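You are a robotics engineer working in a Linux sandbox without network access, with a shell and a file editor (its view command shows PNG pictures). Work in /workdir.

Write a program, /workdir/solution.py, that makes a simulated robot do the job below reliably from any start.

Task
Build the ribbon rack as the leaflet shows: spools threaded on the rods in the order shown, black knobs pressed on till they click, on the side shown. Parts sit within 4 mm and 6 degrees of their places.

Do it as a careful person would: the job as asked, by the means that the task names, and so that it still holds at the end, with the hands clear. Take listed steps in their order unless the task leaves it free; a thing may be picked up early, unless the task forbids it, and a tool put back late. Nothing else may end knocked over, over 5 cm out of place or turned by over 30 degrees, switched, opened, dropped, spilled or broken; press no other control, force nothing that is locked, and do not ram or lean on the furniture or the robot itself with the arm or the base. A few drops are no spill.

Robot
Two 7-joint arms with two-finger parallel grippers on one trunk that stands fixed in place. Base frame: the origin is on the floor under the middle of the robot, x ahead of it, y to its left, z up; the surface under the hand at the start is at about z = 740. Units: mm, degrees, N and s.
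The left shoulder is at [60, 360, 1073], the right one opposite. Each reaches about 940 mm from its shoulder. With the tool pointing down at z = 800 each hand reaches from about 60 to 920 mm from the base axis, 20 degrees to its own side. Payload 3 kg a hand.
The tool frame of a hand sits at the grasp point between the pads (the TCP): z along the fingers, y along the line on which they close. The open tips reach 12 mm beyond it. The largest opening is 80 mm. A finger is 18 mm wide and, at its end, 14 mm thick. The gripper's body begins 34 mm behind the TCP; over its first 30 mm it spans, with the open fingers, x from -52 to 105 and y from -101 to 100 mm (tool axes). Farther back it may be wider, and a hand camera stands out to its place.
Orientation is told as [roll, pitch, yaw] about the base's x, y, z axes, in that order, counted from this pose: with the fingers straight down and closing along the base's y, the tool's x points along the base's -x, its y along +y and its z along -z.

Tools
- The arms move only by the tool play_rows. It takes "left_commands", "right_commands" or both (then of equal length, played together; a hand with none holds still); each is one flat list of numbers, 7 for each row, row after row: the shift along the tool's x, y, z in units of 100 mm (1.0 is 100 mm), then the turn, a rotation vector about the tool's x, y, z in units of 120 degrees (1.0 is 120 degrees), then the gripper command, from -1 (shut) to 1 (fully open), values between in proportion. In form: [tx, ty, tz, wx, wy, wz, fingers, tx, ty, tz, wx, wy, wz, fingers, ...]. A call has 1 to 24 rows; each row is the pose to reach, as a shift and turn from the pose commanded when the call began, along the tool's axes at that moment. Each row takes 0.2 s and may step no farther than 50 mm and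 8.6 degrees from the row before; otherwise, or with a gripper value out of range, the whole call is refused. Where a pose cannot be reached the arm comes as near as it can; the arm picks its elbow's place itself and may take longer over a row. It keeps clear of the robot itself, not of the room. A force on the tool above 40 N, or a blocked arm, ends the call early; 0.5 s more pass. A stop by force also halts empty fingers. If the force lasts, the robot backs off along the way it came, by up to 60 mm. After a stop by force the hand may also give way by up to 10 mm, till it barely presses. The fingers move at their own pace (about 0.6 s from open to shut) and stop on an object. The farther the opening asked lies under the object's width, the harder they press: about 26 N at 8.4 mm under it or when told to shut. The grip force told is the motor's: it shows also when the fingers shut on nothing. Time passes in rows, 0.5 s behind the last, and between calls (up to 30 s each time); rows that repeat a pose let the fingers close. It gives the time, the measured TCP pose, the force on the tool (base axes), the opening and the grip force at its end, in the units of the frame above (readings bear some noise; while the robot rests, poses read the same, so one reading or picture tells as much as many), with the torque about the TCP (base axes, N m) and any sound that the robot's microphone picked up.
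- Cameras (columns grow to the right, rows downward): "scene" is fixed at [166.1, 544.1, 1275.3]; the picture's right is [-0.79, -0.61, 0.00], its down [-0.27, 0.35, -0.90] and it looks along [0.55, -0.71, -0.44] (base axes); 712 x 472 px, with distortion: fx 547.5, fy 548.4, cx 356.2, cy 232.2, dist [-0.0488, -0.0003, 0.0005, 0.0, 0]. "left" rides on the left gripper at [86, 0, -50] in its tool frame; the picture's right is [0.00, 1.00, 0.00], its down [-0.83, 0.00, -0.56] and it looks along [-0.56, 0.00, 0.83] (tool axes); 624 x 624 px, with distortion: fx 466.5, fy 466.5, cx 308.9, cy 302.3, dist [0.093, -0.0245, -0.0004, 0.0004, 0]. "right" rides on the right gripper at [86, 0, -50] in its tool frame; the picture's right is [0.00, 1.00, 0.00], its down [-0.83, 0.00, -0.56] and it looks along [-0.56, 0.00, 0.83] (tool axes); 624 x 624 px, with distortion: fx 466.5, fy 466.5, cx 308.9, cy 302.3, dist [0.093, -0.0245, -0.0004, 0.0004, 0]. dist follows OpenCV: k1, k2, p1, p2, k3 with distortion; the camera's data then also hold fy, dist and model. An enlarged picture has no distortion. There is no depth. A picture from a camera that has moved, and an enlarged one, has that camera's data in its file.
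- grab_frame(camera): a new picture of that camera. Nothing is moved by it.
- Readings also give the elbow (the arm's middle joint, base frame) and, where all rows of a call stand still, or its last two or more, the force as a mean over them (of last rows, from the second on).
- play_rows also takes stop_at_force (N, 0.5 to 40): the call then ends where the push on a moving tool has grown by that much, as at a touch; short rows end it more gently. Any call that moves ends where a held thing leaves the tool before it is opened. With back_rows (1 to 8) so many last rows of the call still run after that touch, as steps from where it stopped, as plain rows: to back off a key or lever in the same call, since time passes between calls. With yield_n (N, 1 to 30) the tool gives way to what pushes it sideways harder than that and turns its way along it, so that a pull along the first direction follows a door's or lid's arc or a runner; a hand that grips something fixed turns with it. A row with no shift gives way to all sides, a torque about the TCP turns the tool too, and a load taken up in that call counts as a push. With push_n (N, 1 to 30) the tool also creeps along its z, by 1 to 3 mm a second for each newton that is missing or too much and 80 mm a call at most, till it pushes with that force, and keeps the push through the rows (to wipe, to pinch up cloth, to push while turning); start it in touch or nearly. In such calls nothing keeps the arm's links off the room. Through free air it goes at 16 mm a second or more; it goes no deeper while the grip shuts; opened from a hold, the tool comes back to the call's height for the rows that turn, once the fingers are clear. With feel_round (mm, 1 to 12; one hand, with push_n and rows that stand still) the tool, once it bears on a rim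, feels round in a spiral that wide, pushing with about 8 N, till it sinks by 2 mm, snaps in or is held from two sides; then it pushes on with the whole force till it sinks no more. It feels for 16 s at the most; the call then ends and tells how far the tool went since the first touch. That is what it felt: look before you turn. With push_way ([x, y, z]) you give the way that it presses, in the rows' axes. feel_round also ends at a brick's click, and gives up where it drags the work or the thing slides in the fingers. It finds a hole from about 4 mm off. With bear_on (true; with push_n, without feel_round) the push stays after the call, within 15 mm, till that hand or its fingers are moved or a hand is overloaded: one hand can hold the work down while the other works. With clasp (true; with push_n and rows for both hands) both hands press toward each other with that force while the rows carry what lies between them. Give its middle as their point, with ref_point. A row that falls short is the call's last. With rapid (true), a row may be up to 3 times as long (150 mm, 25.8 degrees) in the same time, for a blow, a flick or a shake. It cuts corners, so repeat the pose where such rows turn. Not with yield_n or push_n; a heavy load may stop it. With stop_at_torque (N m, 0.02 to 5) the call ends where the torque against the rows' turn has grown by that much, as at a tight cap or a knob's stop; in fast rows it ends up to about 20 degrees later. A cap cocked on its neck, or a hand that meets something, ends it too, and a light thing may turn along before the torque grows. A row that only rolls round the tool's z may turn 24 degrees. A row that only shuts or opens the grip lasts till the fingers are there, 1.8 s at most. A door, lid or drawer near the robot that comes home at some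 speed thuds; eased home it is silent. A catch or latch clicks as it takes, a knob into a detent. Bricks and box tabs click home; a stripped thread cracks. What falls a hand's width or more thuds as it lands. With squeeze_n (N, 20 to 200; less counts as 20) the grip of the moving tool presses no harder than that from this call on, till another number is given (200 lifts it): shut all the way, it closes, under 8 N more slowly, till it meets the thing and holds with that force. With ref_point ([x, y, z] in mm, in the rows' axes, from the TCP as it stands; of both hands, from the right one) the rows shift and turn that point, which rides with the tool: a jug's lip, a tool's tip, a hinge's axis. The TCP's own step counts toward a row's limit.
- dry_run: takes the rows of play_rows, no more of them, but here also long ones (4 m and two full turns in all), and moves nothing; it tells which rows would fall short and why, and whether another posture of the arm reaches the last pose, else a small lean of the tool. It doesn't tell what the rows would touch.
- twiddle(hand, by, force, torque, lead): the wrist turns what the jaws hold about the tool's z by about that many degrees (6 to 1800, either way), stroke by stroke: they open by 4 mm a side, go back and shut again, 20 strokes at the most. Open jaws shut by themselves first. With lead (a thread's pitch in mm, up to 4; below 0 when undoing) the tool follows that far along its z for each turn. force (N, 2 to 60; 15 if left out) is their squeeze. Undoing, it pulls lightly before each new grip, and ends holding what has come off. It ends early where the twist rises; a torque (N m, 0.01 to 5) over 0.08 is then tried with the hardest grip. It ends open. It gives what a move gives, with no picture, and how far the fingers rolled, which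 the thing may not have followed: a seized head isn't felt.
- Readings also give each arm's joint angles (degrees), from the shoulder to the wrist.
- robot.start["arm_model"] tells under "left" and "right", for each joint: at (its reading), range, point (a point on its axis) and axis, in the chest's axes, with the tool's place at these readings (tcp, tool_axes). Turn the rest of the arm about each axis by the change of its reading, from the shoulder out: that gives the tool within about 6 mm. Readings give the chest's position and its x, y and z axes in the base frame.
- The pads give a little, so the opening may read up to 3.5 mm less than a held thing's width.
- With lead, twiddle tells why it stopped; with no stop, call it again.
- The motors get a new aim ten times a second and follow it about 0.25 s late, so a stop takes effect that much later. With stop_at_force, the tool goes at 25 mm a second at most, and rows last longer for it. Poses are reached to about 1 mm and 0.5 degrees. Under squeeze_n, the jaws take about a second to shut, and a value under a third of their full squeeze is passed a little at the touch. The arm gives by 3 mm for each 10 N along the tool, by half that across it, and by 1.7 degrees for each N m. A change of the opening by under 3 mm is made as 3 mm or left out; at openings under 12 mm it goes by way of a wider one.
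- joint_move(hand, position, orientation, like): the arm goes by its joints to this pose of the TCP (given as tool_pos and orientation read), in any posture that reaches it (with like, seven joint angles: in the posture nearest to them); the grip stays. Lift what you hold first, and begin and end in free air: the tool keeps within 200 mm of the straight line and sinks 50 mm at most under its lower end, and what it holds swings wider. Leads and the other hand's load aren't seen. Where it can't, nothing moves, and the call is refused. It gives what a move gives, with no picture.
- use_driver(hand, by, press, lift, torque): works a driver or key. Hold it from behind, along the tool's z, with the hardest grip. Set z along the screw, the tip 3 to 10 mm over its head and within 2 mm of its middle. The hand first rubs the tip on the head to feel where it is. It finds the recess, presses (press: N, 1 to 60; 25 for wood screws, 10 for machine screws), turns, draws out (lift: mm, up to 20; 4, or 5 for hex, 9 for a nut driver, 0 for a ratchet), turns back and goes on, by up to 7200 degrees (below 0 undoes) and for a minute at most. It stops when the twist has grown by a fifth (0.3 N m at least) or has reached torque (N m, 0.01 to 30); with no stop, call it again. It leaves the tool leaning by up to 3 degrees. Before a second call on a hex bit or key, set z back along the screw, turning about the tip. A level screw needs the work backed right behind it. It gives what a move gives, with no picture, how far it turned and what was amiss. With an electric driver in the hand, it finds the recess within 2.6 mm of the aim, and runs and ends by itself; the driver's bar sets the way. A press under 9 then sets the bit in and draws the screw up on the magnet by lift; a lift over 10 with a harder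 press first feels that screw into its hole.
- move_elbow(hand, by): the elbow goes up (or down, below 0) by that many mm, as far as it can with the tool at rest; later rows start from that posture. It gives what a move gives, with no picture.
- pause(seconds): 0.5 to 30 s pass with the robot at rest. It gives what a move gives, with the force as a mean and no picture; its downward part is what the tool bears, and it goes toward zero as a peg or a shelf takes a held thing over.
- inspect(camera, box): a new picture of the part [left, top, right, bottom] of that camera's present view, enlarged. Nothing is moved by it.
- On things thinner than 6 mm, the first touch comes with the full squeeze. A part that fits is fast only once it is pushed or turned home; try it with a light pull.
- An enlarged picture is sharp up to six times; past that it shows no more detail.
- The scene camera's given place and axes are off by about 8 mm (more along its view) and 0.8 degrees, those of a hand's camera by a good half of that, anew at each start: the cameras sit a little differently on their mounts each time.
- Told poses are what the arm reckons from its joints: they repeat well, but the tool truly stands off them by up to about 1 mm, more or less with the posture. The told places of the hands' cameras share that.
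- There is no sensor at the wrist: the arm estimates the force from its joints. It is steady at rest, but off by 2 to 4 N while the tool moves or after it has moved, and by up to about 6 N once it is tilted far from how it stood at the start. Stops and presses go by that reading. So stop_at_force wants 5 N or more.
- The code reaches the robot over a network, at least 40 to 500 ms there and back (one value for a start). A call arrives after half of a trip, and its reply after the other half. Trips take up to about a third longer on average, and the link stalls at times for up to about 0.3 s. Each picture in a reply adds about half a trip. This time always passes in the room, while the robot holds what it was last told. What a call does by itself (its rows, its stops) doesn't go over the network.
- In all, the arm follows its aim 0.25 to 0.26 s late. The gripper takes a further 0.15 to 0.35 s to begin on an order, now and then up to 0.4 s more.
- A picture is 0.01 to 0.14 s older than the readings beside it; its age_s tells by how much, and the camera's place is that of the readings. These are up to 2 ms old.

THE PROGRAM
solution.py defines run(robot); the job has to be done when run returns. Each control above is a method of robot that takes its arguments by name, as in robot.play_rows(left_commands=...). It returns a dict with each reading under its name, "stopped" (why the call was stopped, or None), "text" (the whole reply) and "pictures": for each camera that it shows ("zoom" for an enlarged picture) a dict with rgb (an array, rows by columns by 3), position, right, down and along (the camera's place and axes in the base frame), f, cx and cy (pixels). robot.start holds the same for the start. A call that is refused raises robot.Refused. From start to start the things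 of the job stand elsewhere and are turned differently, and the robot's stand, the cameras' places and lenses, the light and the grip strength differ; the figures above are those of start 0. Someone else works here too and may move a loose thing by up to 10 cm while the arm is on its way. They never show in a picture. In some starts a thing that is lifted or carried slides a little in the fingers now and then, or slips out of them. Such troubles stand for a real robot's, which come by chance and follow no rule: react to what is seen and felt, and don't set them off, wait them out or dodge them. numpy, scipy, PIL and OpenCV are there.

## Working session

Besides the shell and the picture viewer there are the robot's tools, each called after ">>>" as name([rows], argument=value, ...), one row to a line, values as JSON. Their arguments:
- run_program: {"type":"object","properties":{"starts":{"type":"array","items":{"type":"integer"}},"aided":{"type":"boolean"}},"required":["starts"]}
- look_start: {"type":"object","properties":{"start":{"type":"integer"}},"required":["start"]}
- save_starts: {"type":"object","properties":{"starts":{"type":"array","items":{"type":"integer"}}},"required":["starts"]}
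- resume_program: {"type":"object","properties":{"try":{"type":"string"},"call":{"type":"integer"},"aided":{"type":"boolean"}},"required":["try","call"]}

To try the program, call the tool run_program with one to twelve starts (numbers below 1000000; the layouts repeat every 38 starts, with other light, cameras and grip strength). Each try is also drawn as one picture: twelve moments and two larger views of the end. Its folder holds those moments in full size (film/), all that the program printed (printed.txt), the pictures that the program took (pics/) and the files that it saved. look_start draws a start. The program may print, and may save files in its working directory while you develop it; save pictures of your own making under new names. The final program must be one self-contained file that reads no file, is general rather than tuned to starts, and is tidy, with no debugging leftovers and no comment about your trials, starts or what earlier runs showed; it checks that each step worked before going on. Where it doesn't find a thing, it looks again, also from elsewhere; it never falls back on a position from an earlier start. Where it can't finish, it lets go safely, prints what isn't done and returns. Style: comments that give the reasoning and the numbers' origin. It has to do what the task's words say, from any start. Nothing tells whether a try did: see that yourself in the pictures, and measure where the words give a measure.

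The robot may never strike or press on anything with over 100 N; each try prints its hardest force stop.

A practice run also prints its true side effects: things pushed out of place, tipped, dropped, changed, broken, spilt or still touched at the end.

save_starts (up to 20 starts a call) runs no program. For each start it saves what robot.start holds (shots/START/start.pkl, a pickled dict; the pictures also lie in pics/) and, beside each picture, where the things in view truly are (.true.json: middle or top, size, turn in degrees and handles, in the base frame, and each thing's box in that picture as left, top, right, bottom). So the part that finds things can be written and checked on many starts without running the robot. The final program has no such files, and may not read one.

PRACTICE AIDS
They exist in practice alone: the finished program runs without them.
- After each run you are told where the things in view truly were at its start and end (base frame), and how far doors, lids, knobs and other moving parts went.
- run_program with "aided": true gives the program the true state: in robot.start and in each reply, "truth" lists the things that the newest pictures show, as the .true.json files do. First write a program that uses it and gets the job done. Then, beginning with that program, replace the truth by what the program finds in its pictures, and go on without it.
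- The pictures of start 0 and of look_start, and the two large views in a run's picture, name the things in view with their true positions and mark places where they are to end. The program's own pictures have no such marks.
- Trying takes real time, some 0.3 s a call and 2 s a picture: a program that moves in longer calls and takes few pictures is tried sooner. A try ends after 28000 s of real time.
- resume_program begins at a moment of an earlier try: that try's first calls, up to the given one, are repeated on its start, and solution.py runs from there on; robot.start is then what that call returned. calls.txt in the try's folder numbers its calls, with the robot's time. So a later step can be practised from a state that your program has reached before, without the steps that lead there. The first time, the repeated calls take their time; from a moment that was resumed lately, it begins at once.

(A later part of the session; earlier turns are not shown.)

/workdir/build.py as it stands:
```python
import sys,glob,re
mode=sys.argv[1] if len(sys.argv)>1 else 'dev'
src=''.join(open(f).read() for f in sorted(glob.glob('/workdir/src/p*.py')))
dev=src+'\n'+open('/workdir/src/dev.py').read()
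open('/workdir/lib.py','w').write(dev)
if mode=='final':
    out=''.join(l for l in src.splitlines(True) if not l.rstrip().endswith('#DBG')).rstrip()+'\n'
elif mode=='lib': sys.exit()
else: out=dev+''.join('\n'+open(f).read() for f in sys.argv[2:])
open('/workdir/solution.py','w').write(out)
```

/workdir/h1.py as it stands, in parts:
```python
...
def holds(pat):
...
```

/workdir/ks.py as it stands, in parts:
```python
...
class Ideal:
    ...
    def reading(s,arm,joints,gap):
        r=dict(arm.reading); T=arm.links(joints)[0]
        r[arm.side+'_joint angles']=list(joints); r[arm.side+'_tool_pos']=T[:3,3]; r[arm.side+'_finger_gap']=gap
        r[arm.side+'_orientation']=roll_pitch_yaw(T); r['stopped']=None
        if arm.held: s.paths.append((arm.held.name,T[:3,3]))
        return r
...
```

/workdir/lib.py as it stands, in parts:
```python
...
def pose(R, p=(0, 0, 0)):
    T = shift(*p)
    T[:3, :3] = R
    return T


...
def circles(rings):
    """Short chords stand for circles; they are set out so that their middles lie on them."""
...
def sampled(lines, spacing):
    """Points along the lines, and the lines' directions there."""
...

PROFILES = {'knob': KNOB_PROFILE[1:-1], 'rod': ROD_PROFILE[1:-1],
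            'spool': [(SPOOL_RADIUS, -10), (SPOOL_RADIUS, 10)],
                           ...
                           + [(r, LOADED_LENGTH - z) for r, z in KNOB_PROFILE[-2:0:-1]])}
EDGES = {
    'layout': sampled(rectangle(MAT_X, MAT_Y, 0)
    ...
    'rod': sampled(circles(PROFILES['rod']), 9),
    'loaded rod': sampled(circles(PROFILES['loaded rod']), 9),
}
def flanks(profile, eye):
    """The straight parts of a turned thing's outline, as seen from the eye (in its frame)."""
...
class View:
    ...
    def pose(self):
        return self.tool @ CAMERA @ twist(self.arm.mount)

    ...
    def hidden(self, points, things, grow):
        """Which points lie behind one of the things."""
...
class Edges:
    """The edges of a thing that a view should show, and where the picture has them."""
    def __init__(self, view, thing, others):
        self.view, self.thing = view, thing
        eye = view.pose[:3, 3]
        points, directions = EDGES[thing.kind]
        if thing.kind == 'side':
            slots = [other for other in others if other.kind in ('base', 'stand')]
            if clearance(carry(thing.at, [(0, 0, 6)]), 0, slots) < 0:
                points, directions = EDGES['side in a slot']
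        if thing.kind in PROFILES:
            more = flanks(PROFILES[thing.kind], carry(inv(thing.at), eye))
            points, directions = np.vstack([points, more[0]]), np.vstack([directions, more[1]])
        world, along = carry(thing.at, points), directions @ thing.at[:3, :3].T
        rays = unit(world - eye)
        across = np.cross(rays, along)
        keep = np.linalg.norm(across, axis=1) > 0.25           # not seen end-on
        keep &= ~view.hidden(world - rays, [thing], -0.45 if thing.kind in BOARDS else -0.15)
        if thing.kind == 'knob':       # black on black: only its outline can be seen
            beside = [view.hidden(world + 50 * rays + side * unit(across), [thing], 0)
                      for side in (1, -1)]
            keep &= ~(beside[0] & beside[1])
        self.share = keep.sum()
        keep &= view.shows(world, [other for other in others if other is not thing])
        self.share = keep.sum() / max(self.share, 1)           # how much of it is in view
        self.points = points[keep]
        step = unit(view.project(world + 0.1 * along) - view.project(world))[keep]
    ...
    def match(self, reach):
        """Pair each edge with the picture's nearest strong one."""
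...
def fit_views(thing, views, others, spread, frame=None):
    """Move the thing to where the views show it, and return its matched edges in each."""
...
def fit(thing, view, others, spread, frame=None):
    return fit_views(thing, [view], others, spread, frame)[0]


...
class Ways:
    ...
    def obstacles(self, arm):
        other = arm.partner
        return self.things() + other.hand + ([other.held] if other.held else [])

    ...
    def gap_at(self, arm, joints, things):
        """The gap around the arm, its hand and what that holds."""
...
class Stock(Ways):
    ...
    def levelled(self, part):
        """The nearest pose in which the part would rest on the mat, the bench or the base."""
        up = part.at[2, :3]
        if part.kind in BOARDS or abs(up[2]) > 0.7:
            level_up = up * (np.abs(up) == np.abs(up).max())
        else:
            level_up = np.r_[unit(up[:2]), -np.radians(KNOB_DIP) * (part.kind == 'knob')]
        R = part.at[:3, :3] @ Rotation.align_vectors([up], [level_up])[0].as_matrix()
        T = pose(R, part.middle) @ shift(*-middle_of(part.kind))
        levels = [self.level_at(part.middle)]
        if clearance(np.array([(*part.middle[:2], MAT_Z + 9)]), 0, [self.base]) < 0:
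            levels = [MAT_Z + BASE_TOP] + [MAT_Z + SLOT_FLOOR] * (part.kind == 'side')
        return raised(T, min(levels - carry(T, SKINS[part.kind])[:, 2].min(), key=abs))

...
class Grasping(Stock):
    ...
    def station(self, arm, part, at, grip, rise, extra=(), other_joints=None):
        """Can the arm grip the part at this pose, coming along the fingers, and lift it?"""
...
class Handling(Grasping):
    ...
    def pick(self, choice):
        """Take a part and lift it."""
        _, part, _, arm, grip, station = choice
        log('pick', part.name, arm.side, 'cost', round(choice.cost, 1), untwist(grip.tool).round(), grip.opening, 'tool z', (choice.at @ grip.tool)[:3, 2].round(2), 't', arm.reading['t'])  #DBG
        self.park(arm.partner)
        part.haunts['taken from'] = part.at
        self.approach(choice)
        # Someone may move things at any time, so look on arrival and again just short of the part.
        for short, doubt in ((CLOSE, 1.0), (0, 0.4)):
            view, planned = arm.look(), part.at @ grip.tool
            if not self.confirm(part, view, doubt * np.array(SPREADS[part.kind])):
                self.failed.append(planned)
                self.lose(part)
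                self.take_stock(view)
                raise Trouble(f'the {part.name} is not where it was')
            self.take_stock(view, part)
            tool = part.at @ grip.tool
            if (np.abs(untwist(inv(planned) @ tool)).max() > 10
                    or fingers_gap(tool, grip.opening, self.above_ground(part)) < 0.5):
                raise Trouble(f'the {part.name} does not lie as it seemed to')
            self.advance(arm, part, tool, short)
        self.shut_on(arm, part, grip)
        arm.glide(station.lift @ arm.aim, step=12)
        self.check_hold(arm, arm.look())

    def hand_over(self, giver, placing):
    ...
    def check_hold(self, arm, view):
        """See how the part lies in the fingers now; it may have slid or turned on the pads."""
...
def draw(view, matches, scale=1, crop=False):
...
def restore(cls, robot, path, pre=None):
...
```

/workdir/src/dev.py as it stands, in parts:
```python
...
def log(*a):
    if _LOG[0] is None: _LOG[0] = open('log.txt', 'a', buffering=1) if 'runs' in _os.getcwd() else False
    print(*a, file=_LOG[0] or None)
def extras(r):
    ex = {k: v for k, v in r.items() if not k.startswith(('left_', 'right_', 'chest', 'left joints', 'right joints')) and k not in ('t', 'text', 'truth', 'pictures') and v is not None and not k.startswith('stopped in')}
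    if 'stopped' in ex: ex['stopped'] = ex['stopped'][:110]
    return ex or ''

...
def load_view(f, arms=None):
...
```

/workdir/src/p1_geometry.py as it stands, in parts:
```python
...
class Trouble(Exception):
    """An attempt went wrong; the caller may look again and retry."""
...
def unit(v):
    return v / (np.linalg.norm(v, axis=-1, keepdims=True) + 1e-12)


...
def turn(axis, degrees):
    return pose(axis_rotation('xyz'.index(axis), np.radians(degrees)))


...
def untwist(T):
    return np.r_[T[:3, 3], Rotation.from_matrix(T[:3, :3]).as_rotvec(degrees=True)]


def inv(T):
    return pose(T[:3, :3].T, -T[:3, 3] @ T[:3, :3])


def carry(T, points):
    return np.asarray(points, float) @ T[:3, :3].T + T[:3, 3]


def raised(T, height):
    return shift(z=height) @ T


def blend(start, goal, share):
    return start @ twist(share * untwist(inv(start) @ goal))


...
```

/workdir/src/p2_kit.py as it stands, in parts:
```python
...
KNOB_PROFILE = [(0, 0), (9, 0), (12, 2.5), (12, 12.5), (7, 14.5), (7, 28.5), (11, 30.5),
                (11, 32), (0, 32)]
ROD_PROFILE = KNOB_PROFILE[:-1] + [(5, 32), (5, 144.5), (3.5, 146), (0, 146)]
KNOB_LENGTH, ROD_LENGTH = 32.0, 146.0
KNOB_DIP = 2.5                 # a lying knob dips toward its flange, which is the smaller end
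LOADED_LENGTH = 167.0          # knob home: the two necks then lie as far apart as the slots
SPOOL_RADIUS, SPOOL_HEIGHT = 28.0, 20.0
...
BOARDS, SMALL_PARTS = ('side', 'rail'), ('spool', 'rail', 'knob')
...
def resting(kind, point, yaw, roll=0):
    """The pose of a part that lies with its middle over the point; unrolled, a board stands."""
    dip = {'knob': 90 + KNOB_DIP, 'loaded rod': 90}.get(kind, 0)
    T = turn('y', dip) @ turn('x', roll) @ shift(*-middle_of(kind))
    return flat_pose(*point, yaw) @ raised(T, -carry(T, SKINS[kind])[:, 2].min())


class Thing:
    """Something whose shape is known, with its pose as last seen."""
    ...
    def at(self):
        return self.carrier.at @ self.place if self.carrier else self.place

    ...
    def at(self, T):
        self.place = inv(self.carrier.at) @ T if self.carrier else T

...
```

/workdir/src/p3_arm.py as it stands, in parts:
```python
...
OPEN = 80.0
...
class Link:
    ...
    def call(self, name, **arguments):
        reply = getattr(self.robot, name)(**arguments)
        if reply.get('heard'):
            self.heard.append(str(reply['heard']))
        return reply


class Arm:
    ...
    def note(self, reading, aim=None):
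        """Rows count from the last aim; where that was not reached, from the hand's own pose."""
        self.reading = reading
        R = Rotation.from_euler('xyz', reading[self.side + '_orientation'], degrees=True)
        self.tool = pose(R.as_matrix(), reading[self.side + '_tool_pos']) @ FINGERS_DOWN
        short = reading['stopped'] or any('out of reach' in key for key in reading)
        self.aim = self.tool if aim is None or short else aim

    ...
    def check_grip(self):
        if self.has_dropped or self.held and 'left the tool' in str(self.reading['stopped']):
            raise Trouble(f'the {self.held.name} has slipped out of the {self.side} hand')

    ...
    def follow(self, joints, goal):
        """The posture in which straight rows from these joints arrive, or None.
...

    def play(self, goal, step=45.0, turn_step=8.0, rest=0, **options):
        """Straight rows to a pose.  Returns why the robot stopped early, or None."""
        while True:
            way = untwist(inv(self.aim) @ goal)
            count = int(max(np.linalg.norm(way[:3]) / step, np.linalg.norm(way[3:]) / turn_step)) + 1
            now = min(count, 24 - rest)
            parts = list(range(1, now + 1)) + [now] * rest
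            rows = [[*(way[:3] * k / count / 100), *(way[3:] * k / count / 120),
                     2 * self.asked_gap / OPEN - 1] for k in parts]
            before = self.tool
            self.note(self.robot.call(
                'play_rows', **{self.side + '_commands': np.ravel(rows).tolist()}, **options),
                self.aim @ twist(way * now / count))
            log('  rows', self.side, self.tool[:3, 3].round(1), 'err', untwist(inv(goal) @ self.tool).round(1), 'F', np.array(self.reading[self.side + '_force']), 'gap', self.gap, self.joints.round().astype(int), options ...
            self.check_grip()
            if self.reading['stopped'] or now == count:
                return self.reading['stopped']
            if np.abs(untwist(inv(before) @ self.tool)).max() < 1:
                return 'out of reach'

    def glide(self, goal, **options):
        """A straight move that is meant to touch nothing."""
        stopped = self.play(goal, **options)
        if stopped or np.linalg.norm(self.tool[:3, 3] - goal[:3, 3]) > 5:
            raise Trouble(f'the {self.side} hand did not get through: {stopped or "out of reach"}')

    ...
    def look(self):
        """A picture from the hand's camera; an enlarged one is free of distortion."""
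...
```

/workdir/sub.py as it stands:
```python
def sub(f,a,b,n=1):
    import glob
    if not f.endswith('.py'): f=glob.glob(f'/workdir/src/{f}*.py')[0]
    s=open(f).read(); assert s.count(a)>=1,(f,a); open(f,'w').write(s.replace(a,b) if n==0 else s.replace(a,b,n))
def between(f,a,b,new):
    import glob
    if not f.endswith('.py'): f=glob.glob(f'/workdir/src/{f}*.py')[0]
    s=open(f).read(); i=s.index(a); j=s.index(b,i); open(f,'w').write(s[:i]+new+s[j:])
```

```bash
cd /workdir && cp -r src src_bak6 && cat > /tmp/e1.py <<'EOF'
from sub import *
between('p3','    def play(self, goal','    def glide(','''    def rows(self, poses, **options):
        """One call that leads through the poses.  Returns why it stopped early, or None."""
        ways = np.array([untwist(inv(self.aim) @ T) for T in poses]) / np.repeat([100, 120], 3)
        rows = np.c_[ways, np.full(len(ways), 2 * self.asked_gap / OPEN - 1)]
        commands = {self.side + '_commands': rows.ravel().tolist()}
        self.note(self.robot.call('play_rows', **commands, **options), poses[-1])
        log('  rows', self.side, self.tool[:3, 3].round(1), 'err', untwist(inv(poses[-1]) @ self.tool).round(1), 'F', np.array(self.reading[self.side + '_force']), 'gap', self.gap, self.joints.round().astype(int), options or '', extras(self.reading))  #DBG
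        self.check_grip()
        return self.reading['stopped']

    def play(self, goal, step=45.0, turn_step=8.0, rest=0, **options):
        """Straight rows to a pose, and so many that rest there.  Returns as rows does."""
        while True:
            start, before = self.aim, self.tool
            length, angle = np.linalg.norm(untwist(inv(start) @ goal).reshape(2, 3), axis=1)
            count = int(max(length / step, angle / turn_step)) + 1
            poses = [blend(start, goal, k / count) for k in range(1, min(count, 24 - rest) + 1)]
            stopped = self.rows(poses + poses[-1:] * rest, **options)
            if stopped or len(poses) == count:
                return stopped
            if np.abs(untwist(inv(before) @ self.tool)).max() < 1:
                return 'out of reach'

''')
sub('p7','''        arm.glide(station.lift @ arm.aim, step=12)
        self.check_hold(arm, arm.look())
''','''        if arm.rows(self.way_out(arm, station.lift)):
            raise Trouble(f'the {part.name} met something as it was lifted')
        self.check_hold(arm, arm.look())

    def way_out(self, arm, lift):
        """The poses by which a part is lifted.

        A rod that is held upright by its spools hangs loose in them, so it is tipped over in the
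        same move, as far as there is room; best so that the fingers come to point down.
        """
        way = [blend(arm.aim, lift @ arm.aim, k / 3) for k in (1, 2, 3)]
        if arm.held.kind != 'loaded rod' or abs(arm.held.at[2, 2]) < 0.9:
            return way
        things, down = self.obstacles(arm), -np.sign(arm.aim[2, 0])
        for count, (axis, sign) in itertools.product(
                (7, 5, 3), (('y', down), ('z', 1), ('z', -1), ('y', -down))):
            poses = [raised(way[-1] @ turn(axis, 7.5 * k * sign), 4 * k)
                     for k in range(1, count + 1)]
            joints = arm.joints
            if all((joints := arm.follow(joints, T)) is not None
                   and self.gap_at(arm, joints, things) > 5 for T in poses):
                log('TIP', count, axis, sign * down)  #DBG
                return way + poses
        log('TIP none')  #DBG
        return way
''')
# outlines
between('p4',"PROFILES = {'knob'","EDGES = {",'''def loaded_profile(middle):
    return KNOB_PROFILE[1:-1] + middle + [(r, LOADED_LENGTH - z) for r, z in KNOB_PROFILE[-2:0:-1]]


# The outlines of turned parts.  Between its flanges a spool shows the ribbon, which lies deeper.
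RIBBON_RADIUS = 27.1
PROFILES = {'knob': KNOB_PROFILE[1:-1], 'rod': ROD_PROFILE[1:-1],
            'spool': [(RIBBON_RADIUS, -8.5), (RIBBON_RADIUS, 8.5)],
            'loaded rod': loaded_profile([(RIBBON_RADIUS, 34), (RIBBON_RADIUS, 131)])}
''')
sub('p4',"""    'loaded rod': sampled(circles(PROFILES['loaded rod']), 9),""",
"""    'loaded rod': sampled(circles(loaded_profile([(SPOOL_RADIUS, z)
                                                  for z in range(33, 134, 20)])), 9),""")
between('p4',"        if thing.kind in PROFILES:\n","        if thing.kind == 'knob':       # black",'''        own = np.ones(len(points), bool)       # the points that the thing itself may hide
        if thing.kind in PROFILES:
            more = flanks(PROFILES[thing.kind], carry(inv(thing.at), eye))
            points, directions = np.vstack([points, more[0]]), np.vstack([directions, more[1]])
            own = np.r_[own, np.hypot(*more[0][:, :2].T) < RIBBON_RADIUS - 1]
        world, along = carry(thing.at, points), directions @ thing.at[:3, :3].T
        rays = unit(world - eye)
        across = np.cross(rays, along)
        keep = np.linalg.norm(across, axis=1) > 0.25           # not seen end-on
        keep &= ~(own & view.hidden(world - rays, [thing], -0.45 if thing.kind in BOARDS else -0.15))
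''')
EOF
python /tmp/e1.py && python build.py lib && cat > h3.py <<'EOF'
import sys, lib; from lib import *; from h1 import holds
kind=sys.argv[1]
out=[]
for f,name,first,sup,mv in holds('runs/02[45]_*'):
    v=load_view(f); k,n,place=v.raw['held']
    if k!=kind or not first: continue
    t=Thing(k,v.tool@place,n)
    e=fit(t,v,[],(2,0.7,2,0.5,2,0.5),v.tool)
    m=untwist(inv(v.tool)@t.at@inv(place)); out.append(m)
    print(f[5:],n,'old',sup,np.array(mv),'new',round(e.support,2),round(e.share,2),m.round(2), 'up', v.tool[2,:3].round(2))
print(np.mean(out,0),np.std(out,0))
EOF
python h3.py spool | cut -c1-200 | tail -32
```

```text
025_start0/v049.pkl blue old 0.89 [-0.26  0.45  0.39  0.08 -0.03 -0.03] new 0.98 0.99 [-0.49  0.41  0.52  0.1  -0.09 -0.04] up [-0.37  0.   -0.93]
025_start0/v054.pkl purple old 0.91 [-0.11  0.29  0.01  0.24 -0.15 -0.  ] new 0.94 0.9 [-0.07  0.3  -0.02  0.22 -0.14 -0.  ] up [-0.  0. -1.]
025_start0/v059.pkl pink old 0.88 [-0.48  0.85  0.25  0.05 -0.15  0.  ] new 0.91 0.8 [-0.46  0.87  0.24 -0.   -0.14  0.  ] up [-0.  0. -1.]
025_start0/v064.pkl white old 0.91 [-0.64  0.2   0.05  0.02 -0.01 -0.  ] new 0.96 0.99 [-0.69  0.2   0.08  0.03 -0.02 -0.01] up [-0.21 -0.   -0.98]
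025_start0/v069.pkl black old 0.85 [-0.46  1.02  0.05 -0.04 -0.09  0.  ] new 0.9 0.81 [-0.38  1.05  0.01 -0.07 -0.04  0.  ] up [ 0. -0. -1.]
025_start0/v089.pkl red old 0.92 [-0.2   0.29  0.1   0.02 -0.09  0.  ] new 0.96 0.89 [-0.24  0.29  0.13  0.02 -0.12  0.  ] up [ 0.  0. -1.]
025_start0/v094.pkl orange old 0.92 [ 0.19  0.03 -0.31 -0.16  0.09 -0.  ] new 0.94 0.88 [ 0.19  0.01 -0.31 -0.13  0.08 -0.  ] up [-0.25 -0.08 -0.97]
025_start0/v099.pkl yellow old 0.9 [-0.01 -0.1   0.11 -0.05 -0.15 -0.  ] new 0.95 0.94 [ 0.05 -0.11  0.07 -0.05 -0.12 -0.  ] up [ 0.  0. -1.]
025_start0/v104.pkl green old 0.91 [-0.17 -0.05 -0.   -0.06 -0.02 -0.  ] new 0.95 0.92 [-0.14 -0.06 -0.02 -0.03 -0.01 -0.  ] up [ 0.  0. -1.]
025_start0/v109.pkl teal old 0.92 [-0.45  0.    0.25 -0.09  0.01  0.04] new 0.99 0.98 [-0.61 -0.01  0.35 -0.09 -0.03  0.03] up [-0.37 -0.   -0.93]
025_start12/v040.pkl blue old 0.93 [-0.12  0.1  -0.39  0.02  0.16 -0.01] new 0.98 0.97 [-0.25  0.12 -0.3   0.02  0.11 -0.01] up [-0.37  0.   -0.93]
025_start12/v045.pkl purple old 0.91 [-0.35 -0.17  0.72  0.01 -0.06 -0.  ] new 0.96 0.96 [-0.47 -0.17  0.79  0.01 -0.12 -0.  ] up [-0.2  -0.   -0.98]
025_start12/v050.pkl pink old 0.88 [-0.09 -0.3  -0.49 -0.06 -0.08 -0.  ] new 0.93 0.85 [-0.09 -0.32 -0.5  -0.05 -0.09 -0.  ] up [ 0. -0. -1.]
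025_start12/v055.pkl white old 0.94 [-0.6   0.13  0.68  0.07 -0.34  0.  ] new 0.99 0.91 [-0.59  0.12  0.68  0.07 -0.35  0.  ] up [-0.  0. -1.]
025_start12/v060.pkl black old 0.95 [ 0.62  0.15 -0.63 -0.49  0.21 -0.  ] new 0.96 0.84 [ 0.62  0.15 -0.62 -0.48  0.21 -0.  ] up [ 0. -0. -1.]
025_start21/v052.pkl blue old 0.92 [-0.7   0.75  0.68  0.06 -0.03 -0.03] new 0.98 0.98 [-0.82  0.76  0.76  0.06 -0.07 -0.03] up [-0.37  0.   -0.93]
025_start21/v057.pkl purple old 0.94 [-0.37  0.8   0.54  0.04 -0.29  0.01] new 0.97 0.93 [-0.37  0.8   0.53  0.05 -0.29  0.01] up [-0.  0. -1.]
025_start21/v062.pkl pink old 0.95 [-0.04  0.73  0.01  0.43  0.1  -0.  ] new 0.96 0.96 [-0.11  0.73  0.06  0.42  0.05 -0.  ] up [-0. -0. -1.]
025_start21/v067.pkl white old 0.95 [-0.61  0.91  0.47 -0.06 -0.27  0.01] new 0.99 0.96 [-0.68  0.89  0.52 -0.04 -0.29  0.01] up [-0.21  0.   -0.98]
025_start21/v072.pkl black old 0.9 [-0.01 -0.12  0.35 -0.15  0.1  -0.  ] new 0.93 0.97 [-0.06 -0.13  0.38 -0.14  0.05 -0.  ] up [-0.  0. -1.]
025_start21/v092.pkl red old 0.95 [-0.36  1.38  0.35  0.03 -0.34 -0.01] new 0.98 0.97 [-0.36  1.4   0.35  0.01 -0.33 -0.  ] up [-0.21  0.   -0.98]
025_start21/v097.pkl orange old 0.92 [-0.43 -0.18  0.4  -0.07 -0.01 -0.  ] new 0.94 0.99 [-0.44 -0.18  0.4  -0.05 -0.02 -0.  ] up [-0. -0. -1.]
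025_start21/v102.pkl yellow old 0.93 [-0.48  1.07  0.39  0.19 -0.42  0.  ] new 0.97 0.92 [-0.39  1.09  0.34  0.17 -0.38  0.  ] up [-0.01  0.   -1.  ]
025_start21/v107.pkl green old 0.9 [-0.05  0.24  0.26 -0.05  0.01  0.  ] new 0.93 0.98 [-0.05  0.25  0.27 -0.08 -0.    0.  ] up [-0.  0. -1.]
025_start21/v112.pkl teal old 0.99 [-4.38  0.45  2.55 -0.01 -0.55  0.  ] new 0.97 0.98 [-0.98  0.64  0.73 -0.02 -0.33  0.01] up [-0.37 -0.   -0.93]
025_start3/v048.pkl blue old 0.94 [-3.23  0.37  1.88  0.08 -0.36 -0.03] new 0.99 0.97 [-0.5   0.23  0.21  0.08  0.08 -0.03] up [-0.37  0.   -0.93]
025_start3/v054.pkl purple old 0.85 [ 0.18  0.7  -0.2   0.18  0.02 -0.  ] new 0.91 0.78 [ 0.14  0.72 -0.18  0.15  0.01 -0.  ] up [ 0.  0. -1.]
025_start3/v059.pkl pink old 0.9 [-0.67 -0.16  0.39  0.02  0.14  0.  ] new 0.94 0.97 [-0.69 -0.16  0.4   0.01  0.13  0.  ] up [-0.  0. -1.]
025_start3/v064.pkl white old 0.93 [-0.15  0.38 -0.13  0.04  0.04 -0.01] new 0.96 0.98 [-0.21  0.38 -0.09  0.04  0.03 -0.01] up [-0.21  0.   -0.98]
025_start3/v069.pkl black old 0.97 [-0.48 -0.09  0.55  0.01  0.03  0.01] new 0.97 0.8 [-0.48 -0.09  0.55  0.01  0.03  0.01] up [ 0.71 -0.   -0.71]
025_start3/v074.pkl black old 0.95 [-0.74 -0.06  0.45 -0.04  0.07  0.  ] new 0.99 0.99 [-0.74 -0.06  0.45 -0.01  0.05  0.  ] up [ 0.  0. -1.]
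[-0.28  0.11  0.19  0.   -0.07  0.  ] [0.36 0.55 0.45 0.14 0.13 0.01]
```

```bash
cd /workdir && cat > h4.py <<'EOF'
import sys, lib; from lib import *; from h1 import holds
for f,name,first,sup,mv in holds('runs/02[2-5]_*'):
    if name!='knob' or not first: continue
    v=load_view(f); k,n,place=v.raw['held']
    n=int(f[-7:-4]); vs=[load_view(f[:-7]+f'{n-d:03d}.pkl') for d in (2,1)]
    # pose at grip: the hand was lifted straight up by 35
    at=raised(v.tool,-35)@place
    t=Thing('knob',at)
    es=fit_views(t,vs,[],(2,2,2,4,6,0.01))
    es=fit_views(t,vs,[],(2,2,2,4,6,0.01))
    two=untwist(inv(raised(v.tool,-35))@t.at@inv(place))
    pitch=np.degrees(np.arcsin(t.at[2,2])); h=carry(t.at,(0,0,7.5))[2]
    t2=Thing('knob',v.tool@place); e=fit(t2,v,[],(2,0.7,2,0.5,6,0.5),v.tool)
    m=untwist(inv(v.tool)@t2.at@inv(place))
    print(f[5:],'prior pitch',np.degrees(np.arcsin(at[2,2])).round(1),'two-view pitch',pitch.round(1),'head z',h.round(1),carry(at,(0,0,7.5))[2].round(1),[round(e.support,2) for e in es],two.round(1),'hold',m.round(1),round(e.support,2),'pitch',np.degrees(np.arcsin(t2.at[2,2])).round(1))
EOF
python h4.py | cut -c1-220
```

```text
022_start2/v008.pkl prior pitch -2.5 two-view pitch 0.0 head z 750.2 751.9 [np.float32(0.94), np.float32(0.95)] [-0.7  0.   1.7  0.  -2.5  0.2] hold [-0.3 -0.1  0.7  0.  -2.3  0. ] 0.9 pitch -0.2
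023_start0/v014.pkl prior pitch -2.5 two-view pitch -1.3 head z 759.7 761.3 [np.float32(0.94), np.float32(0.93)] [-1.   0.2  1.3 -0.   1.2  0. ] hold [-1.5  0.3  0.6  0.   2.8 -0. ] 0.98 pitch 0.3
024_start0/v014.pkl prior pitch -2.5 two-view pitch -1.7 head z 760.1 761.3 [np.float32(0.94), np.float32(0.93)] [-0.7 -0.8  1.  -0.2  0.7  0.3] hold [-1.2 -1.   1.   0.   2.5  0. ] 0.96 pitch 0.1
024_start0/v068.pkl prior pitch -2.4 two-view pitch -0.5 head z 759.0 761.0 [np.float32(0.96), np.float32(0.98)] [-1.6 -1.1  1.5  0.   2.   0. ] hold [ 1.5  0.2  0.6 -0.1 -4.6  0.1] 0.32 pitch -7.1
024_start0/v077.pkl prior pitch -2.5 two-view pitch -1.0 head z 759.6 761.1 [np.float32(0.96), np.float32(0.94)] [-0.9 -0.5  1.3 -0.   1.5  0.1] hold [-1.2 -0.   0.6 -0.   2.5  0. ] 0.97 pitch -0.0
024_start2/v065.pkl prior pitch -1.5 two-view pitch 1.4 head z 748.9 749.5 [np.float32(0.95), np.float32(0.96)] [-0.9 -0.2  0.3  0.2  2.9 -0.2] hold [-0.4 -0.   0.1 -0.   1.5  0.1] 0.91 pitch -0.1
024_start5/v015.pkl prior pitch -2.5 two-view pitch 0.4 head z 760.5 761.2 [np.float32(1.0), np.float32(0.95)] [-0.3  0.2  0.6  0.   2.9  0.1] hold [-0.5 -0.5  0.2  0.   2.6  0. ] 0.92 pitch 0.1
024_start5/v069.pkl prior pitch -2.5 two-view pitch 0.6 head z 759.9 761.4 [np.float32(0.96), np.float32(0.99)] [-0.9 -0.1  1.4  0.   3.1 -0.1] hold [-0.9 -0.3  1.1  0.   2.8 -0. ] 1.0 pitch 0.4
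024_start6/v103.pkl prior pitch -2.5 two-view pitch -1.3 head z 759.0 760.6 [np.float32(0.94), np.float32(0.94)] [-0.7  0.3  1.5  0.1  1.2 -0.1] hold [-1.1  0.2  0.6  0.   2.5 -0.1] 0.98 pitch -0.0
024_start7/v070.pkl prior pitch -2.5 two-view pitch -0.8 head z 750.0 752.2 [np.float32(0.98), np.float32(0.96)] [-0.8 -0.5  2.3 -0.   1.7  0.2] hold [-0.6 -0.9  0.9  0.   2.7 -0.1] 0.93 pitch 0.2
025_start0/v014.pkl prior pitch -2.5 two-view pitch -0.0 head z 749.9 751.8 [np.float32(0.95), np.float32(0.95)] [-1.   0.   1.7  0.1  2.4 -0.3] hold [-1.6  0.7  1.5 -0.   2.6 -0.1] 0.98 pitch 0.2
025_start0/v077.pkl prior pitch -2.5 two-view pitch 0.2 head z 758.9 760.7 [np.float32(0.99), np.float32(0.99)] [-1.9 -0.2  1.5 -0.   2.7  0.2] hold [-1.4 -0.1  1.1 -0.   2.9  0. ] 0.95 pitch 0.4
025_start0/v114.pkl prior pitch -2.6 two-view pitch 1.5 head z 758.9 761.4 [np.float32(0.92), np.float32(0.94)] [-1.6 -0.2  2.2  0.   4.  -0.1] hold [-1.9 -0.   1.5  0.1  2.4 -0.1] 0.94 pitch -0.1
025_start12/v065.pkl prior pitch -2.4 two-view pitch 0.3 head z 759.4 761.0 [np.float32(0.98), np.float32(1.0)] [-1.1 -0.1  1.4  0.   2.7 -0.2] hold [-1.   0.2  0.9  0.   2.9 -0.1] 0.93 pitch 0.5
025_start21/v014.pkl prior pitch -2.6 two-view pitch 0.1 head z 759.5 761.2 [np.float32(1.0), np.float32(0.97)] [-1.   0.   1.8  0.   2.7 -0.1] hold [-0.8  0.4  1.  -0.   2.6 -0. ] 0.97 pitch 0.1
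025_start21/v077.pkl prior pitch -2.6 two-view pitch -0.0 head z 759.1 761.5 [np.float32(0.99), np.float32(1.0)] [-1.3  0.   2.2  0.   2.6 -0. ] hold [-0.9  0.4  1.2 -0.   2.6 -0. ] 0.96 pitch 0.0
025_start21/v118.pkl prior pitch -2.5 two-view pitch 0.5 head z 750.5 752.0 [np.float32(0.97), np.float32(0.98)] [-1.2 -0.   1.8 -0.   3.  -0.1] hold [-0.8  0.3  1.2 -0.   2.7 -0.1] 0.95 pitch 0.2
```

```bash
cd /workdir && grep -n "KNOB_DIP\|92.5" src/*.py ks.py off.py && cat > /tmp/e2.py <<'EOF'
from sub import *
sub('p2',"KNOB_DIP = 2.5                 # a lying knob dips toward its flange, which is the smaller end\n","")
sub('p2',"""    dip = {'knob': 90 + KNOB_DIP, 'loaded rod': 90}.get(kind, 0)
    T = turn('y', dip) @""","""    T = turn('y', 90 * (kind in ('knob', 'loaded rod'))) @""")
sub('p6',"np.r_[unit(up[:2]), -np.radians(KNOB_DIP) * (part.kind == 'knob')]","np.r_[unit(up[:2]), 0]")
sub('p6',"92.5","90")
sub('p4',"""# The outlines of turned parts.  Between its flanges a spool shows the ribbon, which lies deeper.
RIBBON_RADIUS = 27.1
PROFILES = {'knob': KNOB_PROFILE[1:-1], 'rod': ROD_PROFILE[1:-1],
""","""# The outlines of turned parts.  Between its flanges a spool shows the ribbon, which lies deeper,
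# and in a picture the light eats into a black knob's outline.
RIBBON_RADIUS = 27.1
PROFILES = {'knob': [(r - 0.12, np.clip(z, 0.1, KNOB_LENGTH - 0.1)) for r, z in KNOB_PROFILE[1:-1]],
            'rod': ROD_PROFILE[1:-1],
""")
EOF
python /tmp/e2.py && python build.py lib && python h4.py | cut -c1-220 | sed 's/np.float32//g'
```

```text
src/p2_kit.py:36:KNOB_DIP = 2.5                 # a lying knob dips toward its flange, which is the smaller end
src/p2_kit.py:110:    dip = {'knob': 90 + KNOB_DIP, 'loaded rod': 90}.get(kind, 0)
src/p6_stock.py:24:             'knob': [(15, [0, 92.5, 180], [0]), (20, [50, 70, 115, 135], [0])],
src/p6_stock.py:111:            level_up = np.r_[unit(up[:2]), -np.radians(KNOB_DIP) * (part.kind == 'knob')]
022_start2/v008.pkl prior pitch -2.5 two-view pitch -0.5 head z 751.3 751.9 [(0.97), (0.98)] [ 0.2 -0.   0.6  0.  -2.   0.1] hold [ 0.3 -0.1  0.2  0.  -2.3  0. ] 0.9 pitch -0.2
023_start0/v014.pkl prior pitch -2.5 two-view pitch -0.9 head z 760.6 761.3 [(0.93), (0.98)] [-0.5  0.2  0.7  0.   1.6 -0.1] hold [-1.   0.3  0.2 -0.   3.3 -0. ] 0.97 pitch 0.8
024_start0/v014.pkl prior pitch -2.5 two-view pitch -1.5 head z 760.8 761.3 [(0.91), (0.99)] [-0.3 -0.7  0.5 -0.1  1.   0.2] hold [-0.7 -1.   0.6  0.1  3.  -0. ] 0.98 pitch 0.6
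024_start0/v068.pkl prior pitch -2.4 two-view pitch -0.0 head z 759.6 761.0 [(0.94), (0.99)] [-1.3 -1.1  1.   0.   2.4 -0.1] hold [-0.8  0.3  3.1  0.  -3.6 -0.1] 0.35 pitch -6.1
024_start0/v077.pkl prior pitch -2.5 two-view pitch -0.6 head z 760.4 761.1 [(0.96), (0.99)] [-0.4 -0.5  0.7 -0.   1.9  0.1] hold [-0.7 -0.   0.3  0.   3.  -0. ] 0.96 pitch 0.5
024_start2/v065.pkl prior pitch -1.5 two-view pitch 1.1 head z 749.9 749.5 [(0.92), (0.93)] [-0.3 -0.2 -0.5  0.1  2.6 -0.1] hold [ 0.1 -0.1 -0.4 -0.   1.7  0. ] 0.97 pitch 0.2
024_start5/v015.pkl prior pitch -2.5 two-view pitch 0.7 head z 761.2 761.2 [(1.0), (0.97)] [ 0.3  0.2 -0.   0.   3.2  0. ] hold [ 0.2 -0.5 -0.3  0.   2.8 -0. ] 0.91 pitch 0.3
024_start5/v069.pkl prior pitch -2.5 two-view pitch 0.9 head z 760.6 761.4 [(0.99), (0.99)] [-0.5 -0.1  0.8  0.   3.4 -0.1] hold [-0.3 -0.3  0.7  0.   3.3 -0.1] 1.0 pitch 0.8
024_start6/v103.pkl prior pitch -2.5 two-view pitch -1.0 head z 759.7 760.6 [(0.97), (0.99)] [-0.3  0.3  1.   0.2  1.5 -0.4] hold [-0.6  0.2  0.2  0.   2.9 -0. ] 0.92 pitch 0.4
024_start7/v070.pkl prior pitch -2.5 two-view pitch 0.3 head z 750.7 752.2 [(0.97), (0.94)] [-0.2 -0.4  1.5 -0.   2.8  0.1] hold [ 0.1 -0.9  0.4  0.   2.8 -0.1] 0.93 pitch 0.3
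025_start0/v014.pkl prior pitch -2.5 two-view pitch 0.5 head z 750.6 751.8 [(0.99), (0.98)] [-0.6  0.   1.1  0.1  2.9 -0.4] hold [-1.   0.7  1.   0.   3.1 -0.1] 0.96 pitch 0.7
025_start0/v077.pkl prior pitch -2.5 two-view pitch 0.7 head z 759.6 760.7 [(0.99), (0.95)] [-1.4 -0.2  0.9 -0.   3.2  0.2] hold [-0.7 -0.2  0.6 -0.   3.2  0. ] 0.95 pitch 0.8
025_start0/v114.pkl prior pitch -2.6 two-view pitch 1.1 head z 759.6 761.4 [(0.92), (0.91)] [-1.2 -0.3  1.6  0.1  3.6 -0.1] hold [-1.4 -0.   1.1  0.   2.8 -0.1] 0.94 pitch 0.2
025_start12/v065.pkl prior pitch -2.4 two-view pitch 0.7 head z 760.1 761.0 [(0.98), (1.0)] [-0.7 -0.1  0.8  0.   3.1 -0.2] hold [-0.3  0.2  0.5  0.   3.4 -0.1] 0.93 pitch 0.9
025_start21/v014.pkl prior pitch -2.6 two-view pitch 0.5 head z 760.1 761.2 [(1.0), (0.96)] [-0.6  0.   1.1  0.   3.1 -0.1] hold [-0.1  0.4  0.5 -0.   3.  -0. ] 0.94 pitch 0.4
025_start21/v077.pkl prior pitch -2.6 two-view pitch 0.4 head z 759.7 761.5 [(0.98), (0.99)] [-1.  -0.   1.7  0.   3.  -0. ] hold [-0.3  0.5  0.8 -0.   3.1 -0.1] 0.94 pitch 0.5
025_start21/v118.pkl prior pitch -2.5 two-view pitch 0.7 head z 751.2 752.0 [(0.97), (0.96)] [-0.7 -0.   0.9 -0.   3.2 -0.2] hold [-0.1  0.3  0.7 -0.   2.9 -0.1] 0.94 pitch 0.4
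```

```bash
cd /workdir && grep -n "ONTO knob\|^pick knob\|hold knob\|confirm rod\|TROUBLE" runs/025_start21/log.txt | sed -n '1,200p' | awk -F: '$1>0' | cut -c1-170 | sed -n '8,52p'
```

```text
704:   confirm rod support 0.88 share 0.35 True moved [-0.2  0.7 -0.2  0.   0.   0. ] at [615.1  70.8 821.4]
737:   confirm rod support 0.87 share 0.29 True moved [-0.1  0.1 -0.1 -0.   0.  -0. ] at [615.1  70.9 821.3]
748:pick knob left cost 1.5 [  0.   2.   8.  62. -62.  74.] 40 tool z [-0.01 -0.13 -0.99] t 611.0
760:   hold knob support 0.96 share 0.7 moved [-0.94  0.44  1.2  -0.01  2.4  -0.01]
764:   hold knob support 0.94 share 0.7 moved [-0.1   0.01  0.1   0.    0.08 -0.02]
765:   confirm rod support 0.86 share 0.09 True moved [ 0.3 -0.1  0.1  0.   0.  -0. ] at [615.4  70.8 821.4]
768:ONTO knob [0 0 0] 12.8
771:   hold knob support 0.95 share 0.7 moved [ 0.04  0.01 -0.03  0.01  0.14 -0.1 ]
772:   confirm rod support 0.0 share 0.01 False moved [0. 0. 0. 0. 0. 0.] at [615.1  70.9 821.3]
775:ONTO knob [0 0 0] 12.7
779:ONTO knob [2.6 0.  0. ] 12.8
783:ONTO knob [1.3 2.3 0. ] 12.9
787:ONTO knob [-1.3  2.3  0. ] 12.8
791:ONTO knob [-2.6  0.   0. ] 12.7
795:ONTO knob [-1.3 -2.3  0. ] 12.4
799:ONTO knob [ 1.3 -2.3  0. ] 12.5
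801:TROUBLE the knob does not go on the rod
805:   hold knob support 0.96 share 0.7 moved [-0.01  0.   -0.02  0.   -0.05 -0.03]
806:   confirm rod support 0.86 share 0.08 True moved [ 0.4 -0.4 -0.1  0.1  0.   0. ] at [615.5  70.4 821.2]
809:ONTO knob [0 0 0] 12.6
812:   hold knob support 0.94 share 0.7 moved [ 0.03  0.   -0.02  0.01  0.06 -0.06]
813:   confirm rod support 0.0 share 0.0 False moved [0. 0. 0. 0. 0. 0.] at [615.1  70.9 821.3]
816:ONTO knob [0 0 0] 12.5
820:ONTO knob [2.6 0.  0. ] 12.7
824:ONTO knob [1.3 2.3 0. ] 12.7
828:ONTO knob [-1.3  2.3  0. ] 12.8
832:ONTO knob [-2.6  0.   0. ] 12.6
836:ONTO knob [-1.3 -2.3  0. ] 2.9
918:   confirm rod support 0.94 share 0.92 True moved [-1.4 -1.  -0.4  0.  -0.   0. ] at [ 614.5 -149.4  821.6]
951:   confirm rod support 0.9 share 0.53 True moved [ 0.3 -0.2  0.1  0.   0.   0. ] at [ 614.9 -149.6  821.7]
984:   confirm rod support 0.88 share 0.43 True moved [ 0.1  0.5 -0.1 -0.1 -0.  -0. ] at [ 614.9 -149.   821.6]
1016:   confirm rod support 0.87 share 0.36 True moved [ 0.  -0.4 -0.1  0.1 -0.  -0. ] at [ 614.9 -149.6  821.5]
1050:   confirm rod support 0.88 share 0.26 True moved [-0.2  0.4  0.1 -0.  -0.   0. ] at [ 614.6 -149.2  821.6]
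1057:   confirm rod support 0.86 share 0.25 True moved [-0.1 -0.1 -0.2  0.   0.   0. ] at [ 614.5 -149.3  821.4]
1076:pick knob left cost 4.0 [  0.   6.   9.  77. -77.  64.] 40 tool z [ 0.2   0.09 -0.98] t 956.5
1092:   hold knob support 0.96 share 0.64 moved [-0.81  0.35  1.27 -0.04  2.45 -0.09]
1098:   hold knob support 0.36 share 0.67 moved [ 0.18  0.14  0.01  0.05 -0.2   0.3 ]
1099:   hold knob support 0.33 share 0.67 moved [ 0.56  0.1  -0.24  0.04  0.09  0.33]
1100:   confirm rod support 0.0 share 0.0 False moved [0. 0. 0. 0. 0. 0.] at [ 614.5 -149.3  821.4]
1103:ONTO knob [0 0 0] 2.8
```

```bash
cd /workdir && sed -n '761,769p' runs/025_start21/log.txt | cut -c1-200; cat > /tmp/d1.py <<'EOF'
import sys; sys.path.insert(0,'/workdir')
import lib; from lib import *
from PIL import Image
w=restore(Builder,None,'runs/025_start21/state_10.pkl')
ims=[]
for n in (78,79):
    v=load_view(f'runs/025_start21/v{n:03d}.pkl'); k,nm,place=v.raw['held']
    t=Thing(k,v.tool@place,nm); e=fit(t,v,[],(2,0.7,2,0.5,2,0.5),v.tool)
    rod=w.rods[0]; others=[p for p in w.parts if p.carrier is rod]+[t]
    r=Edges(v,rod,others); r.match(3)
    print(v.tool[:3,:3].round(2), unit(t.middle-v.pose[:3,3]), t.at[:3,3], carry(t.at,(0,0,32)), carry(rod.at,(0,0,146)))
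    ims.append(draw(v,[e,r],1))
im=Image.new('RGB',(1248,624)); [im.paste(x,(624*i,0)) for i,x in enumerate(ims)]; im.save('v/k1.png')
EOF
python /tmp/d1.py
```

```text
  swing left [596.2 101.1 987. ] err [ 0.1 -0.5  0.2  0.2 -0.1 -0.1] gap 22.6 [  8  20   7 108  41  70 -15] dq 1.9 t 637.0 
  swing left [616.3  74.5 942. ] err [-0.2 -0.1 -0.2 -0.3  0.  -0.2] gap 22.6 [  -6   45   18   92   60   92 -135] dq 0.4 t 640.8 
  view v078 call 296 seen-aim [ 0.31  0.57 -0.61] [0.23 0.18 0.25]
   hold knob support 0.94 share 0.7 moved [-0.1   0.01  0.1   0.    0.08 -0.02]
   confirm rod support 0.86 share 0.09 True moved [ 0.3 -0.1  0.1  0.   0.  -0. ] at [615.4  70.8 821.4]
  rows left [616.7  74.7 921.9] err [-0.1  0.1 -0.4  0.1  0.1  0.2] F [-1.3 -1.8  2.5] gap 22.6 [  -6   48   18   91   59   91 -136]  
  rows left [617.1  74.2 919.5] err [-14.6   0.8  -2.1   0.1   0.1   0.2] F [-1.4 -1.2  3. ] gap 22.6 [  -6   48   18   90   58   91 -136] {'stop_at_force': 7} {'stopped': 'stopped in row 4 (left hand
ONTO knob [0 0 0] 12.8
  rows left [616.9  74.2 934.1] err [ 0.6 -0.2  0.2  0.   0.  -0. ] F [-0.8 -1.8  2.2] gap 22.6 [  -6   46   19   91   59   92 -136]  
[[ 0.07  0.87 -0.49]
 [ 0.12 -0.5  -0.86]
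 [-0.99 -0.   -0.14]] [-0.36 -0.63  0.69] [615.33  71.71 949.23] [615.42  72.1  917.24] [614.85  70.91 894.34]
[[ 0.07  0.86 -0.5 ]
 [ 0.11 -0.5  -0.86]
 [-0.99  0.01 -0.13]] [-0.37 -0.62  0.69] [615.62  71.61 941.84] [615.94  71.92 909.85] [614.85  70.91 894.34]
```

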